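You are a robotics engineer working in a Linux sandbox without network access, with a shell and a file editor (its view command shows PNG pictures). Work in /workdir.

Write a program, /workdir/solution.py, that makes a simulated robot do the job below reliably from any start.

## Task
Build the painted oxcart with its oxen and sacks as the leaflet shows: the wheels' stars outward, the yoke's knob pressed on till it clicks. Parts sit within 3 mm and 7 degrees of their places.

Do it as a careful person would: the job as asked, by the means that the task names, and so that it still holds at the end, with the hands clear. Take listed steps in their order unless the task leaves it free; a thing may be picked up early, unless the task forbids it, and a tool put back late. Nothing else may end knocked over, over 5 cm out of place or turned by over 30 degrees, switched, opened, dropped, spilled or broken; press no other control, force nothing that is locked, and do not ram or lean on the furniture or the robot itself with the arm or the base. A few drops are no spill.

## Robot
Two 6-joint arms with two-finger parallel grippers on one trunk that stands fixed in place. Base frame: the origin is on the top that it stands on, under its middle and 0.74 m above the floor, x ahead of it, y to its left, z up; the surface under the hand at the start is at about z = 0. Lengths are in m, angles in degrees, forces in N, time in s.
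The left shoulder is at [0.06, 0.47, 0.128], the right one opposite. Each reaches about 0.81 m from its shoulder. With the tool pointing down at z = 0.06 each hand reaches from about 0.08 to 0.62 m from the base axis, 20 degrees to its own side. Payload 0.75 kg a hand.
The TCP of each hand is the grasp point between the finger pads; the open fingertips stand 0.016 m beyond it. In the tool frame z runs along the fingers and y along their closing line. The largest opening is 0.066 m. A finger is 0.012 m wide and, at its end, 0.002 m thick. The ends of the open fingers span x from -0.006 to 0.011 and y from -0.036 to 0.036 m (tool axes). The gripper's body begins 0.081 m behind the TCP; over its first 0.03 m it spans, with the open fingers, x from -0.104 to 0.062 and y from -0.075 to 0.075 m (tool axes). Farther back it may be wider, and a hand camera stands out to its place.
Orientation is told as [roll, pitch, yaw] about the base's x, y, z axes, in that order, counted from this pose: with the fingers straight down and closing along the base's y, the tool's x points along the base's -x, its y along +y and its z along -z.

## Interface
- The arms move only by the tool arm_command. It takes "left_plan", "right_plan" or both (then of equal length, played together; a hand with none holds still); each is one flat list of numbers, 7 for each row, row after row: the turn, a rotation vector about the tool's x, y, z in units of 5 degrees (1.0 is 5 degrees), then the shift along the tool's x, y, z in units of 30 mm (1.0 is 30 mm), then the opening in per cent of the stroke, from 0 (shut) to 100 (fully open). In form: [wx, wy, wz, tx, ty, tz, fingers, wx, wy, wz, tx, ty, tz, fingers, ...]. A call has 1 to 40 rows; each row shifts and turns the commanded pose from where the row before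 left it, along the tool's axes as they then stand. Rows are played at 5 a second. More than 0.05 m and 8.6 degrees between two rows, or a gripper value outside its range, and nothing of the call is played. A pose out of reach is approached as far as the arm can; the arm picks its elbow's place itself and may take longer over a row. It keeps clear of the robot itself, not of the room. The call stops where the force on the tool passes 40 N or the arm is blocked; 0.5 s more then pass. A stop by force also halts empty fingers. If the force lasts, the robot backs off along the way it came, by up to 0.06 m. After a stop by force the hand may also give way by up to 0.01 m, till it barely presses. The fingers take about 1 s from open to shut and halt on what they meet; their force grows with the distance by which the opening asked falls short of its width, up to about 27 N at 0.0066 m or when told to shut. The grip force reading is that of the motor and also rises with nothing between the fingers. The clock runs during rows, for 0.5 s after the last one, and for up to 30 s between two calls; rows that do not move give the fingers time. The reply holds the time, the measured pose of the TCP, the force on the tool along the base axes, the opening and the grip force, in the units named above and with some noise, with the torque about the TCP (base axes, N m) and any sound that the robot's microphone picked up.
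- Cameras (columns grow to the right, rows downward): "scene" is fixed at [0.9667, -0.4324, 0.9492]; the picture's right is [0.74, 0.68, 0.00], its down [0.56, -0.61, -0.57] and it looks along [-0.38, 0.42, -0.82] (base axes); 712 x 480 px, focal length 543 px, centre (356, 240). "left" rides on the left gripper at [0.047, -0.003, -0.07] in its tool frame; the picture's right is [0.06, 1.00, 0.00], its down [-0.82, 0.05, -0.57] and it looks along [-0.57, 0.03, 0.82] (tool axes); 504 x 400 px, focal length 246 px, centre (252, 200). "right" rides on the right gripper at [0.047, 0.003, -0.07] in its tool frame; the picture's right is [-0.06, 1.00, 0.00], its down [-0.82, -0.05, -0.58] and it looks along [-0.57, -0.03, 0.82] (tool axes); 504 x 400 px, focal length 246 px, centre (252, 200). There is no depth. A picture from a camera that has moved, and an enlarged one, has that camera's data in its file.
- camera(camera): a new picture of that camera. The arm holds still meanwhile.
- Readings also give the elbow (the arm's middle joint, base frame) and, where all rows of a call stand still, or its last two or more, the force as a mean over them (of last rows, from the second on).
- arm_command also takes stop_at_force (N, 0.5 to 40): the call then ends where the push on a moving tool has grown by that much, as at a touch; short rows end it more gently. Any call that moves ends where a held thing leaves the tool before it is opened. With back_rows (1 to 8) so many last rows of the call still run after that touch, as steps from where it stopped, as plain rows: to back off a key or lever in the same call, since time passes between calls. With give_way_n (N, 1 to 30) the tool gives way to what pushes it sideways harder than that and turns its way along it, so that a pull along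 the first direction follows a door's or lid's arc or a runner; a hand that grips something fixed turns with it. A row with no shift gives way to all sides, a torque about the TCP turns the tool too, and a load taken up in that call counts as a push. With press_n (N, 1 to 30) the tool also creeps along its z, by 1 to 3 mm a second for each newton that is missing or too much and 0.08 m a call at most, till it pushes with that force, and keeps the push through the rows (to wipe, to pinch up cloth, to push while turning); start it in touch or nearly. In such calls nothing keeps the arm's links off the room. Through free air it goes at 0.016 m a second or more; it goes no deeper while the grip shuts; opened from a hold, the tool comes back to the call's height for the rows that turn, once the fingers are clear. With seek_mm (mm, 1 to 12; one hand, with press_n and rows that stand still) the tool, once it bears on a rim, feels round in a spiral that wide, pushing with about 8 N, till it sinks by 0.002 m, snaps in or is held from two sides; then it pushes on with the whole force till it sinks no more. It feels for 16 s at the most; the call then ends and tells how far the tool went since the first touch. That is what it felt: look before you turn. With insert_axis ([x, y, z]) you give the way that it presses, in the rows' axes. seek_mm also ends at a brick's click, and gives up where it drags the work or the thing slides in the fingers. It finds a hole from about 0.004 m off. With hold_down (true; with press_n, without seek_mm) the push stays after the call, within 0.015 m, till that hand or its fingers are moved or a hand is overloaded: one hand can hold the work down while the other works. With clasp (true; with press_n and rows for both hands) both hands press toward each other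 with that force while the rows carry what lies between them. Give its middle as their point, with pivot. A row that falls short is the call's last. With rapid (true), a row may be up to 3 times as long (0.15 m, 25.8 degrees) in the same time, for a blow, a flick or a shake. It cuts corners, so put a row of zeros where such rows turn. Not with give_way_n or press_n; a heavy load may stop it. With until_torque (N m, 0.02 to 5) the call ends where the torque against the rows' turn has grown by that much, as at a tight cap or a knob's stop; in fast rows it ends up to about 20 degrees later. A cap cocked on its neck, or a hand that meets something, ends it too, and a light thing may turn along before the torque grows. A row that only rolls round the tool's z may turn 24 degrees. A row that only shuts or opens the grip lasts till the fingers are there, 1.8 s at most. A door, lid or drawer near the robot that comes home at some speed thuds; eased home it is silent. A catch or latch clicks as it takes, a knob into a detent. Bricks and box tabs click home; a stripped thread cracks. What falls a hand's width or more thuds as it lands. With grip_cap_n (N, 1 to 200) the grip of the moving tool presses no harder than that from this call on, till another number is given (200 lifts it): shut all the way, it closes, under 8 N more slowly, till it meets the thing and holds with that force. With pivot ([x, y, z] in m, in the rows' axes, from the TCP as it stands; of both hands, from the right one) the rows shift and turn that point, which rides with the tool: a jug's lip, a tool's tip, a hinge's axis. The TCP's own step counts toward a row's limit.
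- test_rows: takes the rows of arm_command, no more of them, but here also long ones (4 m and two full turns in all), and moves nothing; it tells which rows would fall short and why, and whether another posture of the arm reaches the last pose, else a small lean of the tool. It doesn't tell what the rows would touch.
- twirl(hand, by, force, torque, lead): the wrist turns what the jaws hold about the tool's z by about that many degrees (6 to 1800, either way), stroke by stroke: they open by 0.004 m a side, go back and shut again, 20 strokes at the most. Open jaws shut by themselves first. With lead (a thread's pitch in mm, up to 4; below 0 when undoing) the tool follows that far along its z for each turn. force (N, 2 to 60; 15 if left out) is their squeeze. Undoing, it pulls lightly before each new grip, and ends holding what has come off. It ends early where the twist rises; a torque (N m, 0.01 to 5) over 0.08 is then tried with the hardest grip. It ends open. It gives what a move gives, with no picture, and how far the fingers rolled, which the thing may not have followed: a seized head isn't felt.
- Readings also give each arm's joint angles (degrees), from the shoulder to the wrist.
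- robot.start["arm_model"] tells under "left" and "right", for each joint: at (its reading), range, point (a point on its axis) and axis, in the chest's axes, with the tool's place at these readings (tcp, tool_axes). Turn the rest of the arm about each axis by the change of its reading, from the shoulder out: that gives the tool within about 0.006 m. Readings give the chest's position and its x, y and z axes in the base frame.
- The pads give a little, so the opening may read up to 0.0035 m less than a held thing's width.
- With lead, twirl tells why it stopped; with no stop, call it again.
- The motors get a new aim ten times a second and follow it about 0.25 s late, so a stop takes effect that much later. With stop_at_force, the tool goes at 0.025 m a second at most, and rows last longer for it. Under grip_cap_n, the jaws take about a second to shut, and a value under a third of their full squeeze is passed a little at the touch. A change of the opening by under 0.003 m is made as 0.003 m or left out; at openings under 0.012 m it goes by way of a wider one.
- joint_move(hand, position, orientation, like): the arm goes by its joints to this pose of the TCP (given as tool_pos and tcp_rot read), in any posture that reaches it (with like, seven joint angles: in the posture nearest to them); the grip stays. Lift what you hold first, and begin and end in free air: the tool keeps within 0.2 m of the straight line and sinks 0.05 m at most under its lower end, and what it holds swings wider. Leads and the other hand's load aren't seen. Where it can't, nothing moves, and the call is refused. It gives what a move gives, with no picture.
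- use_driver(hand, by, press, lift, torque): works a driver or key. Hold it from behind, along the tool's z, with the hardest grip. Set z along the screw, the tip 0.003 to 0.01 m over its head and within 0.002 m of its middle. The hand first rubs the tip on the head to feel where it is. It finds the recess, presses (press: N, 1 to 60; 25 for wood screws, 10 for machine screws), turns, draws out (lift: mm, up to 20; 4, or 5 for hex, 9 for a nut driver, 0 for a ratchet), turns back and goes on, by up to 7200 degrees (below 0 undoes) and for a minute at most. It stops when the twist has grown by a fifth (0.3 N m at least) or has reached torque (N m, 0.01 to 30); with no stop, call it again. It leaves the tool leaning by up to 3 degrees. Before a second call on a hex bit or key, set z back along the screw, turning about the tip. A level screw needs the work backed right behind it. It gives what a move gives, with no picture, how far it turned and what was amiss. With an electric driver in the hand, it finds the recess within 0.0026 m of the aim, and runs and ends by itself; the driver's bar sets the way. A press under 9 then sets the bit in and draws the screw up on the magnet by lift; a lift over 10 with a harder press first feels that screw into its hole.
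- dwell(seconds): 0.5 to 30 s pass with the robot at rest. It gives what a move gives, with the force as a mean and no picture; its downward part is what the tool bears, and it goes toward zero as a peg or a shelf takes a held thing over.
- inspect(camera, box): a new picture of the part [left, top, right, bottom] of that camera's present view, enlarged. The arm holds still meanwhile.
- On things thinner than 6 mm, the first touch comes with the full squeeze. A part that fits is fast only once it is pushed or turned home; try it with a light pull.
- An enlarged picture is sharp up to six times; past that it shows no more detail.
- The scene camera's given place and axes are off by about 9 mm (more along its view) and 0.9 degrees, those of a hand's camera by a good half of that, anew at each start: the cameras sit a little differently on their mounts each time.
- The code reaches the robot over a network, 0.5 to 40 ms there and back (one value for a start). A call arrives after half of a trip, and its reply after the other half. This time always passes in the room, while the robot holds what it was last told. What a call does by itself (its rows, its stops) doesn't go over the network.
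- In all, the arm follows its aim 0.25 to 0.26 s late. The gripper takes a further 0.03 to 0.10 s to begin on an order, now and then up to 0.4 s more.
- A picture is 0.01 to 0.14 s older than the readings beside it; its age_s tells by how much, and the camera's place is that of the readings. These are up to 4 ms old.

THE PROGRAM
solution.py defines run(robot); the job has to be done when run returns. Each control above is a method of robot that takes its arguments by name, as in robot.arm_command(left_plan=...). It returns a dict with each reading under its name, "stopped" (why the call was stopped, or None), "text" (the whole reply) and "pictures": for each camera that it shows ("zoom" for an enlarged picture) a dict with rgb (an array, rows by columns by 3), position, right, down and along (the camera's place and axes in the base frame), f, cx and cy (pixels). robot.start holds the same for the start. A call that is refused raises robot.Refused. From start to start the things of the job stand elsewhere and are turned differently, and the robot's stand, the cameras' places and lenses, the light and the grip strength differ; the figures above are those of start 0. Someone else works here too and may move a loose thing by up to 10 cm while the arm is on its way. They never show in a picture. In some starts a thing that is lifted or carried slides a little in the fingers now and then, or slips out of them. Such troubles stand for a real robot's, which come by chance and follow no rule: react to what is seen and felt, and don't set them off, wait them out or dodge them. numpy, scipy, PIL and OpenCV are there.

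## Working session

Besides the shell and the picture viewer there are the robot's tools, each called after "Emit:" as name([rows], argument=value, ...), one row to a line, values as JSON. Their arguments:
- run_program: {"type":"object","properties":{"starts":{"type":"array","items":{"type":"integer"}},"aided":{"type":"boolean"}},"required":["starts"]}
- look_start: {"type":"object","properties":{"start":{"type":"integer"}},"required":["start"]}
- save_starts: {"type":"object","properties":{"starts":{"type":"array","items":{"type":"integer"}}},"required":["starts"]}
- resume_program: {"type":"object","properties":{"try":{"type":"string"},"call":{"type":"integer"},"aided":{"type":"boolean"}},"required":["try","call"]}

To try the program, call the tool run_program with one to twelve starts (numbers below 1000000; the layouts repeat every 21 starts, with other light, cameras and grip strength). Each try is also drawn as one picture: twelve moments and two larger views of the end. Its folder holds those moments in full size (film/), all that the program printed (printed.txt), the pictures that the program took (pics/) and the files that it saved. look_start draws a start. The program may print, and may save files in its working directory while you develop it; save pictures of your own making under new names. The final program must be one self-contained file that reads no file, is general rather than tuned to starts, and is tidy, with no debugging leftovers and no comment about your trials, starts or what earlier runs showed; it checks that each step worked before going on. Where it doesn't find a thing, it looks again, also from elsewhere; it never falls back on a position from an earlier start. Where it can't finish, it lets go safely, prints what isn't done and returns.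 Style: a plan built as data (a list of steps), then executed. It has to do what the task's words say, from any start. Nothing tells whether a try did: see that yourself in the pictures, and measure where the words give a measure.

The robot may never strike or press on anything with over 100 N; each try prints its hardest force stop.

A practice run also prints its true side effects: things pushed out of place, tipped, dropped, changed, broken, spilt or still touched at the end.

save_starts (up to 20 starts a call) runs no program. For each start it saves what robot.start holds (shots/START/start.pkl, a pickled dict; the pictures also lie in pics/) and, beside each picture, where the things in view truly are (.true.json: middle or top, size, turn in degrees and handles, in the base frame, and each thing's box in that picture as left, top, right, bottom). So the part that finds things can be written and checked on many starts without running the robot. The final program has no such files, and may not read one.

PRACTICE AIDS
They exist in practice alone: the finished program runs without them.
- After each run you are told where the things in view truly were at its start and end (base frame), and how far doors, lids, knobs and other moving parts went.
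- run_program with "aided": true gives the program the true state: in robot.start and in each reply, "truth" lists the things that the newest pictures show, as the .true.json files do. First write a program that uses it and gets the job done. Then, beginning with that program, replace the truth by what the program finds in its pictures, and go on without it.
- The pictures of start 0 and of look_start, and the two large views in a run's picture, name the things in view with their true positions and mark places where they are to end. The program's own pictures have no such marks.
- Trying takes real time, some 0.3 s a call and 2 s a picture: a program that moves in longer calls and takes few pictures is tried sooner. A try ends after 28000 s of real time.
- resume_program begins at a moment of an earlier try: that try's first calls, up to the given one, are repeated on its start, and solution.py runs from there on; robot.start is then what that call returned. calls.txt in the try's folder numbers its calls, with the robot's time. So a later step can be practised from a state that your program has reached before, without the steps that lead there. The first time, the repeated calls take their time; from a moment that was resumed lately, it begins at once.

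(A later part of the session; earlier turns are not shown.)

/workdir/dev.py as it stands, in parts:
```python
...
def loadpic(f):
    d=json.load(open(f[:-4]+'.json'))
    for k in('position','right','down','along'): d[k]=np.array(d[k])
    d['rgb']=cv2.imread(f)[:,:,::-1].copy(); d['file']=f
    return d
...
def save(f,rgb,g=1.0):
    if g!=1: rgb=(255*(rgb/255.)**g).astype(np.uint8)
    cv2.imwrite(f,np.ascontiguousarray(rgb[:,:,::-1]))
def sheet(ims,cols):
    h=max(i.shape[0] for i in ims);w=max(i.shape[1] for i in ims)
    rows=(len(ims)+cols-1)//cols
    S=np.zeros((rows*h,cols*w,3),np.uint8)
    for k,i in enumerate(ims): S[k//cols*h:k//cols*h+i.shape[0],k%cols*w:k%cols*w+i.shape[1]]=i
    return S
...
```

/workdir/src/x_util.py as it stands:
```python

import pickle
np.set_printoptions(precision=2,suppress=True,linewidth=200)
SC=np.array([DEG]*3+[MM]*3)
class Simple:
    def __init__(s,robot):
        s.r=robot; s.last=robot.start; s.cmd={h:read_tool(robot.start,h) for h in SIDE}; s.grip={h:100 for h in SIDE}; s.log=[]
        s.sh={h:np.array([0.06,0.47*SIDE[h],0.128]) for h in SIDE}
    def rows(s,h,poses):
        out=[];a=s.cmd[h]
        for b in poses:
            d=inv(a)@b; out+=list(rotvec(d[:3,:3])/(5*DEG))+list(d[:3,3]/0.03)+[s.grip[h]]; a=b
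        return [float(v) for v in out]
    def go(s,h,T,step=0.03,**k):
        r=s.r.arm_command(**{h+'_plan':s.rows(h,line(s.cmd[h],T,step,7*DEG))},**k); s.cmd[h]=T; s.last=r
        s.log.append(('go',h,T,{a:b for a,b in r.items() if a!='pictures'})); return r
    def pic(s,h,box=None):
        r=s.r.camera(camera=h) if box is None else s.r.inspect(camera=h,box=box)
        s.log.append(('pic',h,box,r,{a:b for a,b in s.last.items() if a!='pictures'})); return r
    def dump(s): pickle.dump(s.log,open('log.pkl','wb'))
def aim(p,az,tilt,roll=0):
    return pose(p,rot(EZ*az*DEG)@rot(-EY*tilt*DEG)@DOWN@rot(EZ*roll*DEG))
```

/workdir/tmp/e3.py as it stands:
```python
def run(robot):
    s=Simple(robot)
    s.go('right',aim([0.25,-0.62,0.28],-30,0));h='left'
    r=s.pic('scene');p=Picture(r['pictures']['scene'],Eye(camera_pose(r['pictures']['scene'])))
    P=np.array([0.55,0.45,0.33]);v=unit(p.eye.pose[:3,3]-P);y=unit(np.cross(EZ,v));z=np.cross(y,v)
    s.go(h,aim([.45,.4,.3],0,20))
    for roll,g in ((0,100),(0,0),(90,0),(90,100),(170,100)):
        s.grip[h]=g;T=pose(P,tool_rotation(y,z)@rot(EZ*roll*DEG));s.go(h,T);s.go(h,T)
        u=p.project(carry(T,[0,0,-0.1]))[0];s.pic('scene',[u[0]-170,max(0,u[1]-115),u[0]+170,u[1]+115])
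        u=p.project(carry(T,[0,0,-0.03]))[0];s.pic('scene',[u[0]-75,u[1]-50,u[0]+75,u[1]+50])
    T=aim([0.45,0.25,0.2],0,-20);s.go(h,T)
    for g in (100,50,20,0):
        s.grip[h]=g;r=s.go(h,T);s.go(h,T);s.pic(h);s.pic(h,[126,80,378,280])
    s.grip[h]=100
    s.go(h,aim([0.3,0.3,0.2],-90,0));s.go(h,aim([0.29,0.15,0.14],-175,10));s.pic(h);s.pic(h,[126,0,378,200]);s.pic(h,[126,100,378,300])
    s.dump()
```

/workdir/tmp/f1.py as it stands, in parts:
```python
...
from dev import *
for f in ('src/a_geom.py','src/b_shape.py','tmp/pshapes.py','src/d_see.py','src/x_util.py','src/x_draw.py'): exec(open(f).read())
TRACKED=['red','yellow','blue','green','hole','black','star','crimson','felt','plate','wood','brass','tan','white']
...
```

View /workdir/tmp/a.png

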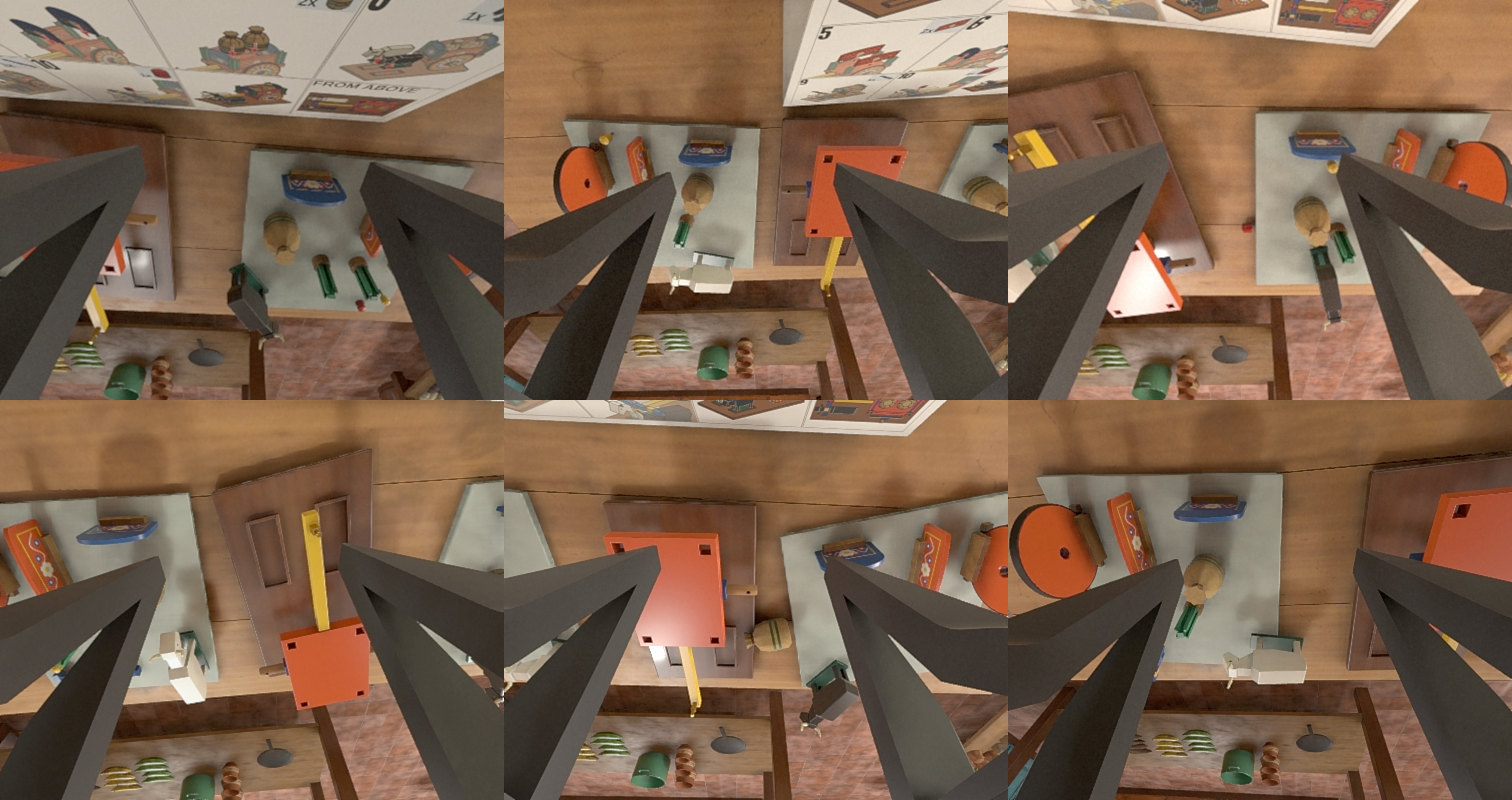

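View /workdir/tmp/b.png

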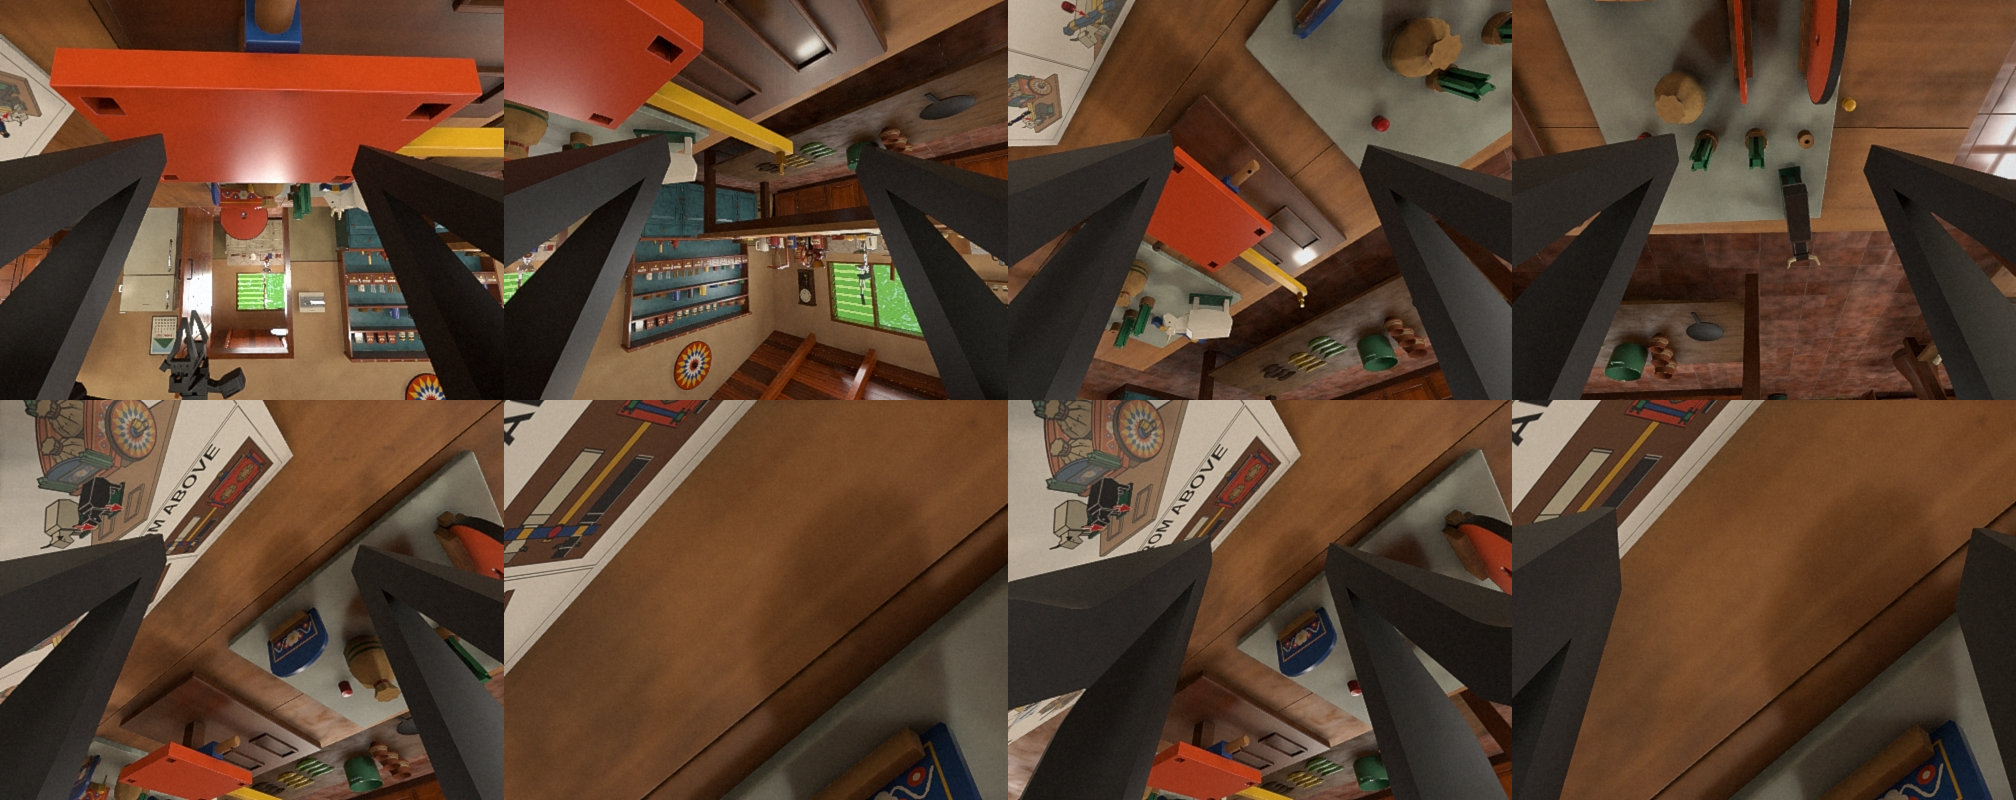

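```bash
cd /workdir && rm tmp/a.png tmp/b.png; python3 - <<'E'
s=open('src/x_util.py').read()
s=s.replace("    def pic(s,h,box=None):\n","    def pic(s,h,box=None):\n        if box is not None: box=np.clip(box,0,[712,480]*2 if h=='scene' else [504,400]*2).tolist()\n")
open('src/x_util.py','w').write(s)
E
sed -i 's/P=np.array(\[0.55,0.45,0.33\])/P=np.array([0.55,0.36,0.28])/' tmp/e3.py
cat src/a_geom.py src/d_see.py src/x_util.py tmp/e3.py > solution.py
```

```text
(no output)
```

Emit:
run_program(starts=[10], aided=true)

```text
start 10: the program ran to its end; ended at 37 s after 45 calls; force stops 0; side effects: none; picture: runs/008_start10/film.png
truly, at the start (base frame, m): oxcart bed middle [0.498, -0.014, 0.056], turned 93.0 degrees; oxcart wheel middle [0.39, -0.385, 0.061], turned -99.0 degrees; linchpin middle [0.477, -0.283, 0.025], turned 109.0 degrees; grooved stake middle [0.503, -0.339, 0.045], turned 81.0 degrees; grooved stake middle [0.513, -0.279, 0.045], turned 81.0 degrees; cart side middle [0.401, -0.313, 0.034], turned 171.0 degrees; cart gate middle [0.377, -0.208, 0.04], turned 81.0 degrees; toy coffee sack middle [0.491, -0.165, 0.044], turned 16.0 degrees; white ox middle [0.609, -0.204, 0.05], turned -134.0 degrees; oxcart wheel middle [0.41, 0.383, 0.061], turned -91.0 degrees; linchpin middle [0.58, 0.414, 0.025], turned -127.0 degrees; grooved stake middle [0.517, 0.322, 0.045], turned 91.0 degrees; grooved stake middle [0.518, 0.262, 0.045], turned 91.0 degrees; cart side middle [0.412, 0.31, 0.034], turned -179.0 degrees; cart gate middle [0.374, 0.209, 0.04], turned 91.0 degrees; toy coffee sack middle [0.638, 0.381, 0.044], turned 4.0 degrees
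truly, at the end (base frame, m): oxcart bed middle [0.498, -0.014, 0.056], turned 93.0 degrees; oxcart wheel middle [0.39, -0.385, 0.061], turned -99.0 degrees; linchpin middle [0.477, -0.283, 0.025], turned 109.0 degrees; grooved stake middle [0.503, -0.339, 0.045], turned 81.0 degrees; grooved stake middle [0.513, -0.279, 0.045], turned 81.0 degrees; cart side middle [0.401, -0.313, 0.034], turned 171.0 degrees; cart gate middle [0.377, -0.208, 0.04], turned 81.0 degrees; toy coffee sack middle [0.491, -0.165, 0.044], turned 16.0 degrees; white ox middle [0.609, -0.204, 0.05], turned -134.0 degrees; oxcart wheel middle [0.41, 0.383, 0.061], turned -91.0 degrees; linchpin middle [0.58, 0.414, 0.025], turned -127.0 degrees; grooved stake middle [0.517, 0.322, 0.045], turned 91.0 degrees; grooved stake middle [0.518, 0.262, 0.045], turned 91.0 degrees; cart side middle [0.412, 0.31, 0.034], turned -179.0 degrees; cart gate middle [0.374, 0.209, 0.04], turned 91.0 degrees; toy coffee sack middle [0.638, 0.381, 0.044], turned 4.0 degrees
```

```bash
cd /workdir && python3 -c "
from dev import *
F=sorted(glob.glob('runs/008_start10/pics/*.png'))[4:]
P=[loadpic(f) for f in F];print([(f[-12:],p['f']) for f,p in zip(F,P)])
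save('tmp/a.png',sheet([P[i]['rgb'] for i in (0,1,4,5,8,3)],2),0.5)
save('tmp/b.png',sheet([p['rgb'] for p in P[10:]],4),0.55)
"
```

```text
[('007_zoom.png', 1376.1), ('008_zoom.png', 3129.9), ('011_zoom.png', 1376.1), ('012_zoom.png', 3129.9), ('016_zoom.png', 1376.1), ('017_zoom.png', 3129.9), ('020_zoom.png', 1376.1), ('021_zoom.png', 3129.9), ('025_zoom.png', 1376.1), ('026_zoom.png', 3129.9), ('031_left.png', 246.5), ('032_zoom.png', 492.9), ('035_left.png', 246.5), ('036_zoom.png', 492.9), ('039_left.png', 246.5), ('040_zoom.png', 492.9), ('044_left.png', 246.5), ('045_zoom.png', 492.9), ('049_left.png', 246.5), ('050_zoom.png', 492.9), ('051_zoom.png', 492.9)]
```

View /workdir/tmp/a.png

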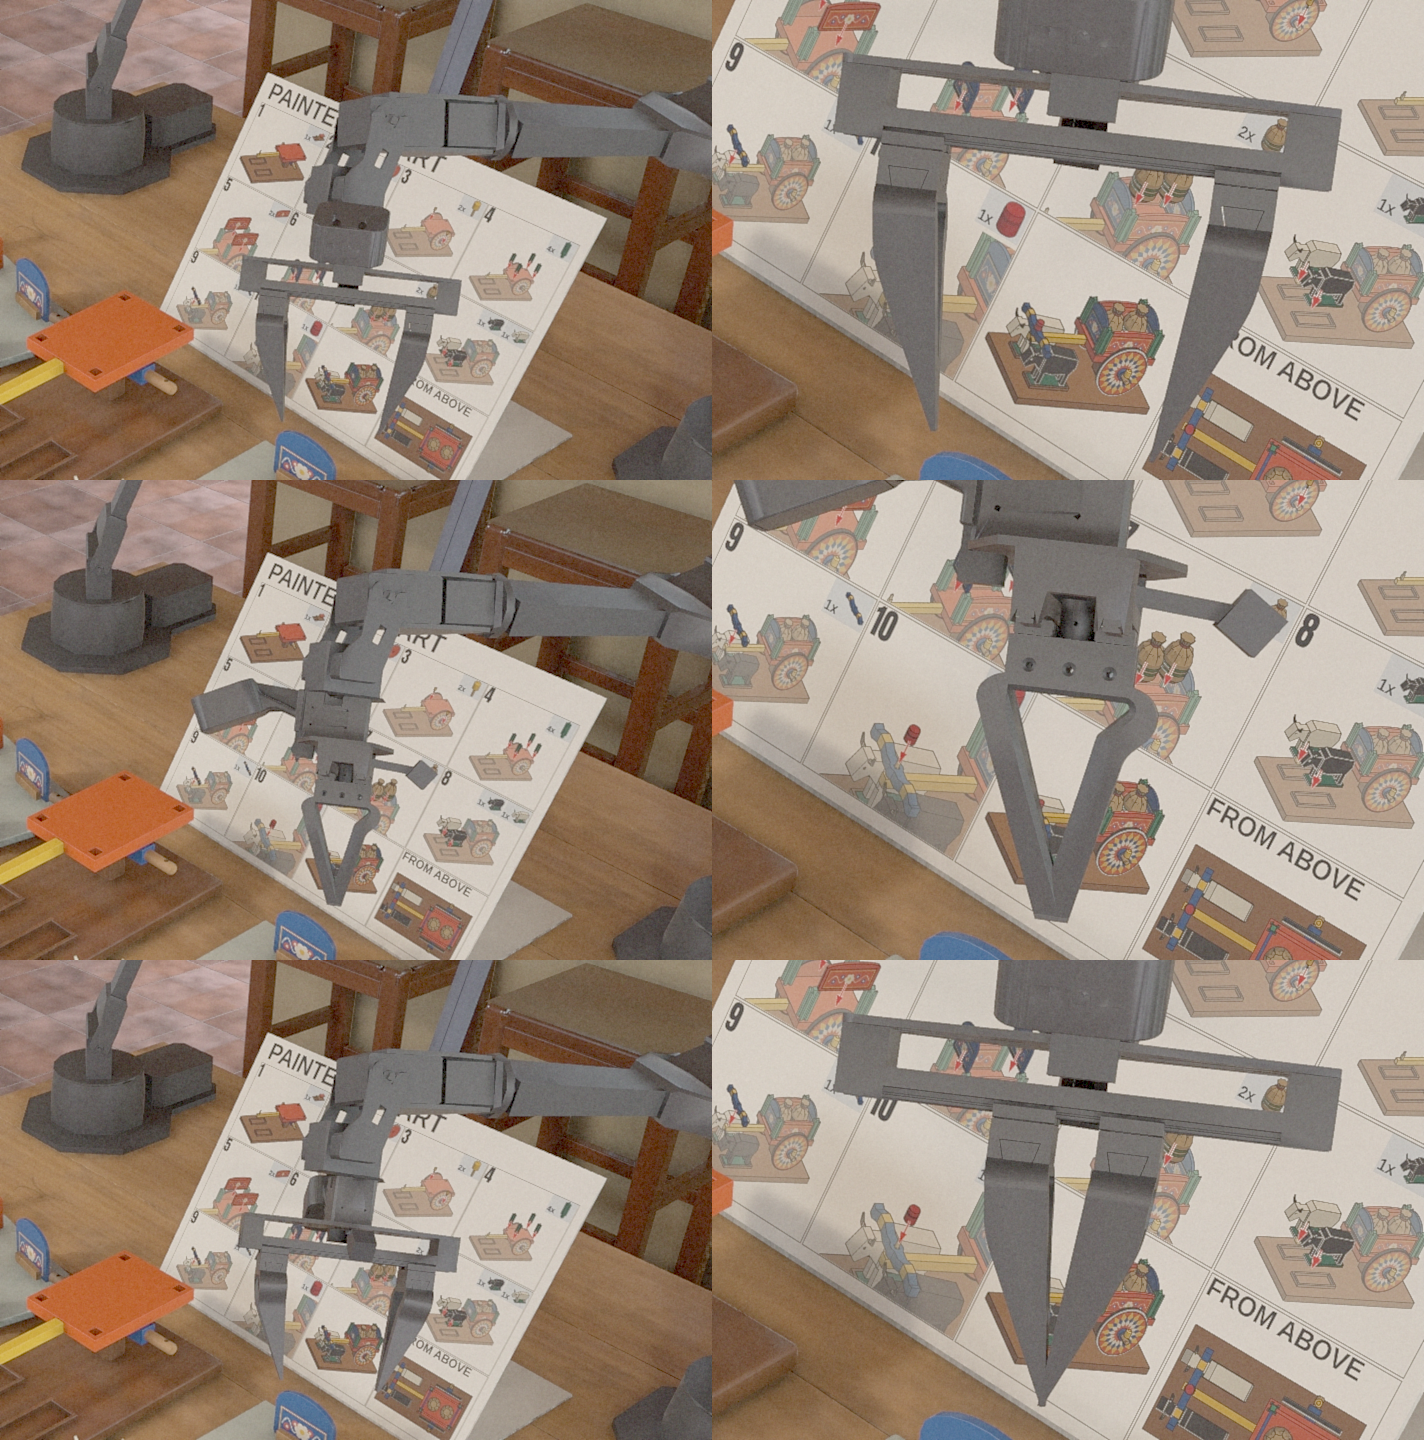

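View /workdir/tmp/b.png

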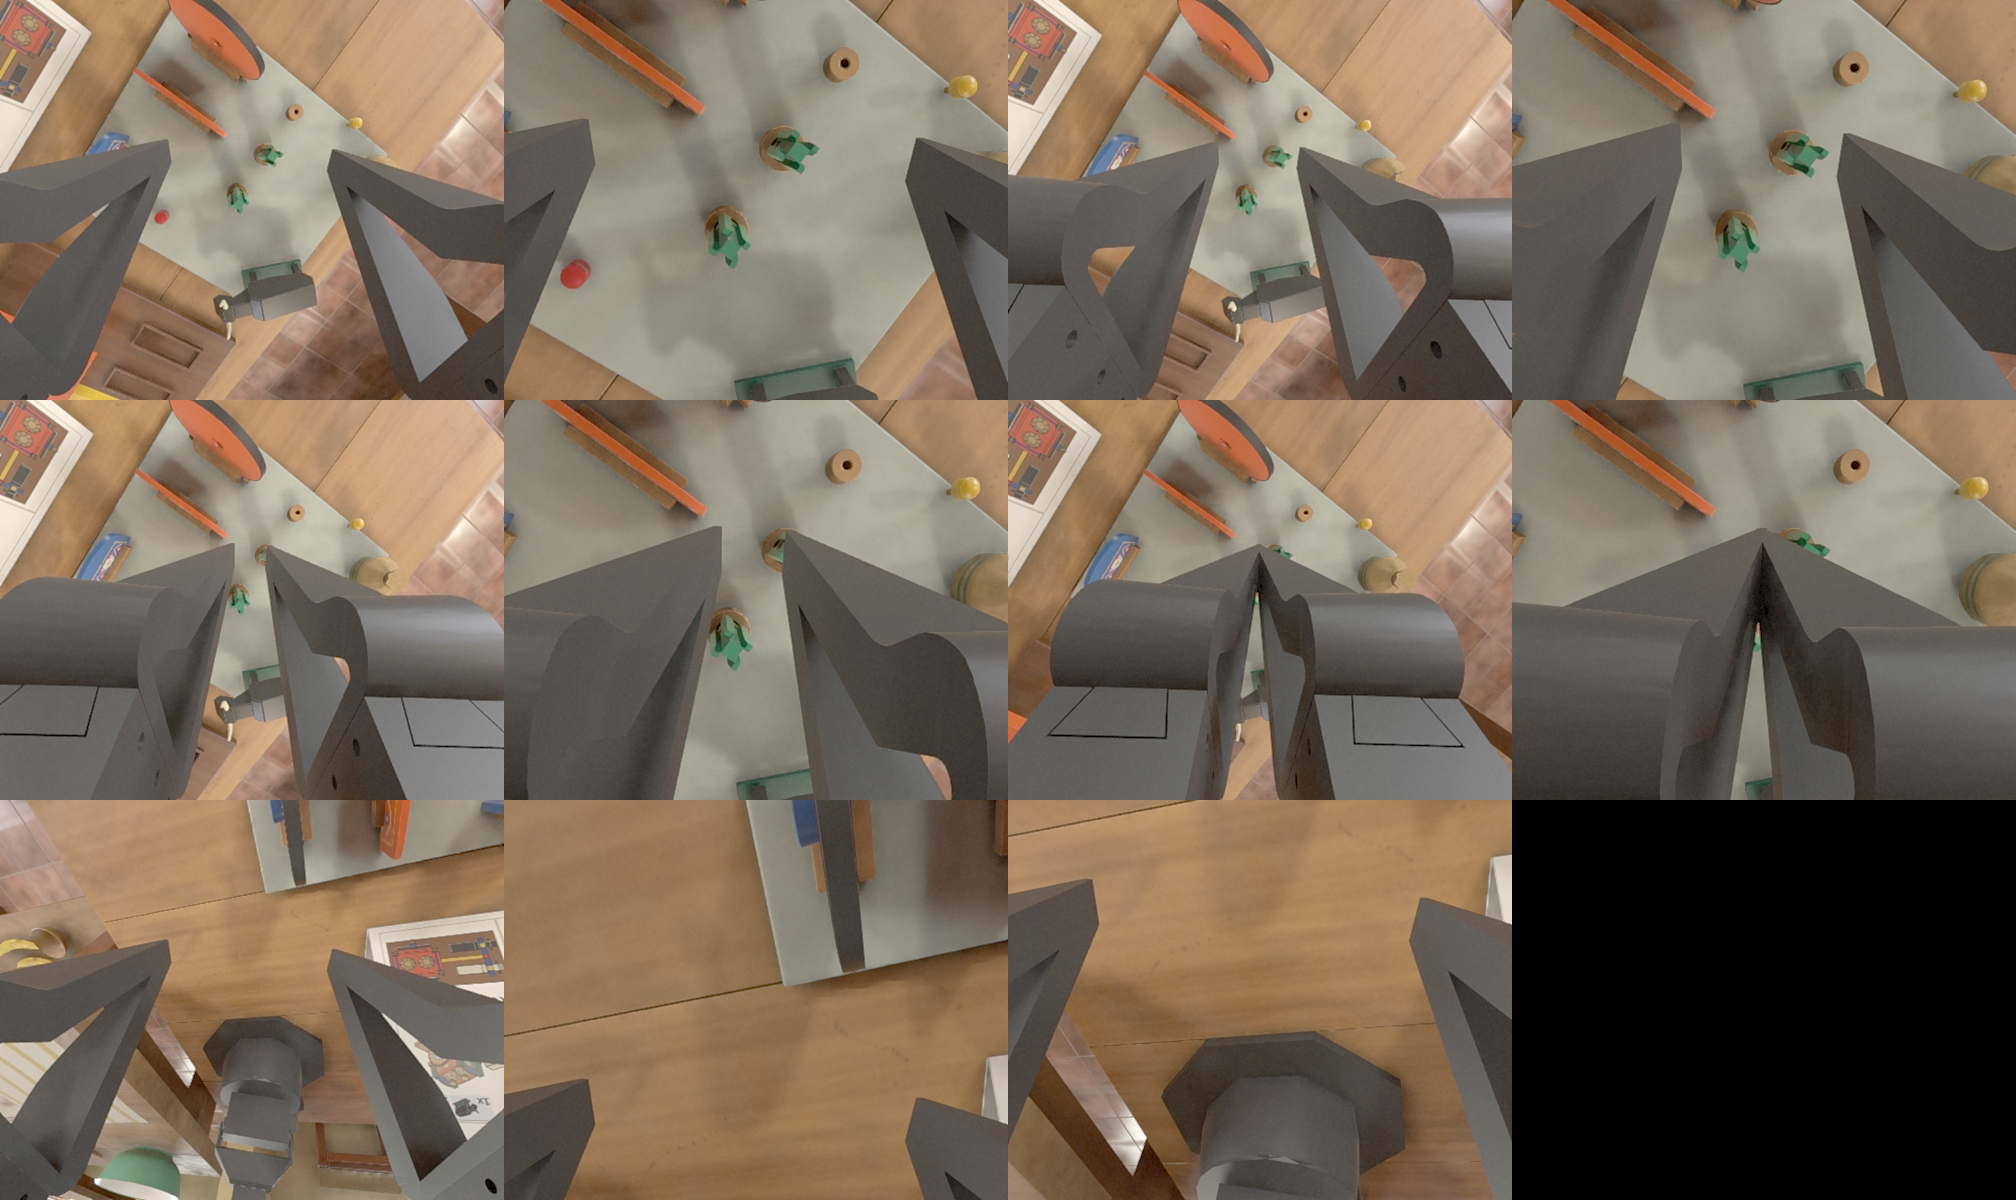

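```bash
cd /workdir && ls && wc -l src/* tmp/*.py && cat src/a_geom.py
```

```text
dev.py
mont.py
pics
runs
shots
solution.py
src
start0
tmp
tools_sheet.py
  155 src/a_geom.py
   90 src/b_shape.py
  162 src/d_see.py
   13 src/x_draw.py
   23 src/x_util.py
   37 tmp/ba.py
   24 tmp/e1.py
   45 tmp/e2.py
   16 tmp/e3.py
   25 tmp/f1.py
   38 tmp/f2.py
   22 tmp/f3.py
   26 tmp/m.py
   45 tmp/pshapes.py
  721 total
import itertools
import time

import cv2
import numpy as np
from scipy import ndimage
from scipy.spatial import ConvexHull
from scipy.spatial.transform import Rotation

MM = 0.001
DEG = np.pi / 180
EX, EY, EZ = np.eye(3)
SIDE = {"left": 1, "right": -1}
OTHER = {"left": "right", "right": "left"}


# ---------------------------------------------------------------- rigid motions

def unit(v):
    v = np.asarray(v, float)
    return v / np.maximum(np.linalg.norm(v, axis=-1, keepdims=True), 1e-12)


def norm(v):
    return np.linalg.norm(v, axis=-1)


def rot(vector):
    """Rotation matrix of a rotation vector (radians)."""
    return cv2.Rodrigues(np.asarray(vector, float))[0]


def rotvec(matrix):
    return Rotation.from_matrix(matrix).as_rotvec()


def pose(position=(0, 0, 0), rotation=None):
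    out = np.eye(4)
    out[:3, 3] = position
    if rotation is not None:
        out[:3, :3] = rotation
    return out


def flat_pose(x, y, z, yaw=0.0):
    return pose((x, y, z), rot(EZ * yaw))


def inv(t):
    return pose(-t[:3, :3].T @ t[:3, 3], t[:3, :3].T)


def carry(t, points):
    return np.asarray(points, float) @ t[:3, :3].T + t[:3, 3]


def shifted(t, by):
    return pose(t[:3, 3] + by, t[:3, :3])


def nudged(t, twist):
    """The pose turned about its own origin and shifted, both in base axes."""
    return pose(t[:3, 3] + twist[3:], rot(twist[:3]) @ t[:3, :3])


def twist_between(a, b):
    """The twist that nudges pose a to pose b."""
    return np.r_[rotvec(b[:3, :3] @ a[:3, :3].T), b[:3, 3] - a[:3, 3]]


def gap_between(a, b):
    twist = twist_between(a, b)
    return norm(twist[3:]), norm(twist[:3])


def yaw_of(t):
    return np.arctan2(t[1, 0], t[0, 0])


def wrap(angle):
    return (angle + np.pi) % (2 * np.pi) - np.pi


def line(a, b, step, turn):
    """Poses from a (left out) to b, no farther apart than step and turn."""
    twist = twist_between(a, b)
    count = max(1, int(np.ceil(max(norm(twist[3:]) / step, norm(twist[:3]) / turn))))
    return [nudged(a, twist * (i + 1) / count) for i in range(count)]


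def tool_rotation(closing, approach):
    z = unit(approach)
    y = unit(closing - z * (closing @ z))
    return np.stack([np.cross(y, z), y, z], 1)


# ---------------------------------------------------------------- arm kinematics

DOWN = np.diag([-1.0, 1.0, -1.0])
UPPER_ARM, UPPER_BEND, FOREARM, WRIST = 0.3059, 11.22 * DEG, 0.300, 0.1998
JOINT_LOW = np.array([-175, -104, -88, -175, -105, -175]) * DEG
JOINT_HIGH = np.array([175, 70, 88, 175, 126, 175]) * DEG
FLANGE = np.array([[0.0, 0, 1], [0, 1, 0], [-1, 0, 0]])


def arm_frames(shoulder, q):
    """Tool pose, with each joint's axis and a point on it, for the joint angles q."""
    axes, points = [], []
    r, p = np.eye(3), np.array(shoulder, float)
    upper = UPPER_ARM * np.array([np.sin(UPPER_BEND), 0, np.cos(UPPER_BEND)])
    links = (0 * EX, upper, 0 * EX, FOREARM * EX, 0 * EX, WRIST * EX)
    for axis, angle, link in zip((EZ, EY, EY, EX, EY, EX), q, links):
        axes.append(r @ axis)
        points.append(p)
        r = r @ rot(axis * angle)
        p = p + r @ link
    return pose(p, r @ FLANGE), np.array(axes), np.array(points)


def jacobian(shoulder, q):
    tool, axes, points = arm_frames(shoulder, q)
    return np.vstack([axes.T, np.cross(axes, tool[:3, 3] - points).T])


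def joints_for(shoulder, tools):
    """Joint angles (elbow up, wrist bent forward) and shoulder-wrist span for tool poses."""
    tools = np.asarray(tools)
    w = tools[..., :3, 3] - WRIST * tools[..., :3, 2] - shoulder
    span = norm(w)
    d = np.clip(span, 0.05, UPPER_ARM + FOREARM - 1e-6)
    q1 = np.arctan2(w[..., 1], w[..., 0])
    lift = np.arccos((UPPER_ARM ** 2 + d ** 2 - FOREARM ** 2) / (2 * UPPER_ARM * d))
    inner = np.arccos((UPPER_ARM ** 2 + FOREARM ** 2 - d ** 2) / (2 * UPPER_ARM * FOREARM))
    q2 = np.arctan2(np.hypot(w[..., 0], w[..., 1]), w[..., 2]) - lift - UPPER_BEND
    q3 = np.pi / 2 - inner + UPPER_BEND
    s1, c1, s, c = np.sin(q1), np.cos(q1), np.sin(q2 + q3), np.cos(q2 + q3)
    fore = np.stack([np.stack([c1 * c, s1 * c, -s], -1), np.stack([-s1, c1, 0 * s], -1),
                     np.stack([c1 * s, s1 * s, c], -1)], -2)
    m = fore @ tools[..., :3, :3] @ FLANGE.T
    q4 = np.arctan2(m[..., 1, 0], -m[..., 2, 0])
    q5 = np.arccos(np.clip(m[..., 0, 0], -1, 1))
    q6 = np.arctan2(m[..., 0, 1], m[..., 0, 2])
    return np.stack([q1, q2, q3, q4, q5, q6], -1), span


def read_joints(reply, hand):
    """The reply's joint angles in the sense that arm_frames uses."""
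    a = np.array(reply[hand + "_joint angles"])[[0, 1, 3, 4, 5, 6]] * DEG
    s = -SIDE[hand]
    return a * [s, 1, 1, s, 1, s] - [0, 0, np.pi / 2, 0, 0, 0]


def read_tool(reply, hand):
    turn = Rotation.from_euler("xyz", reply[hand + "_tcp_rot"], degrees=True).as_matrix()
    return pose(reply[hand + "_tool_pos"], turn @ DOWN)
```

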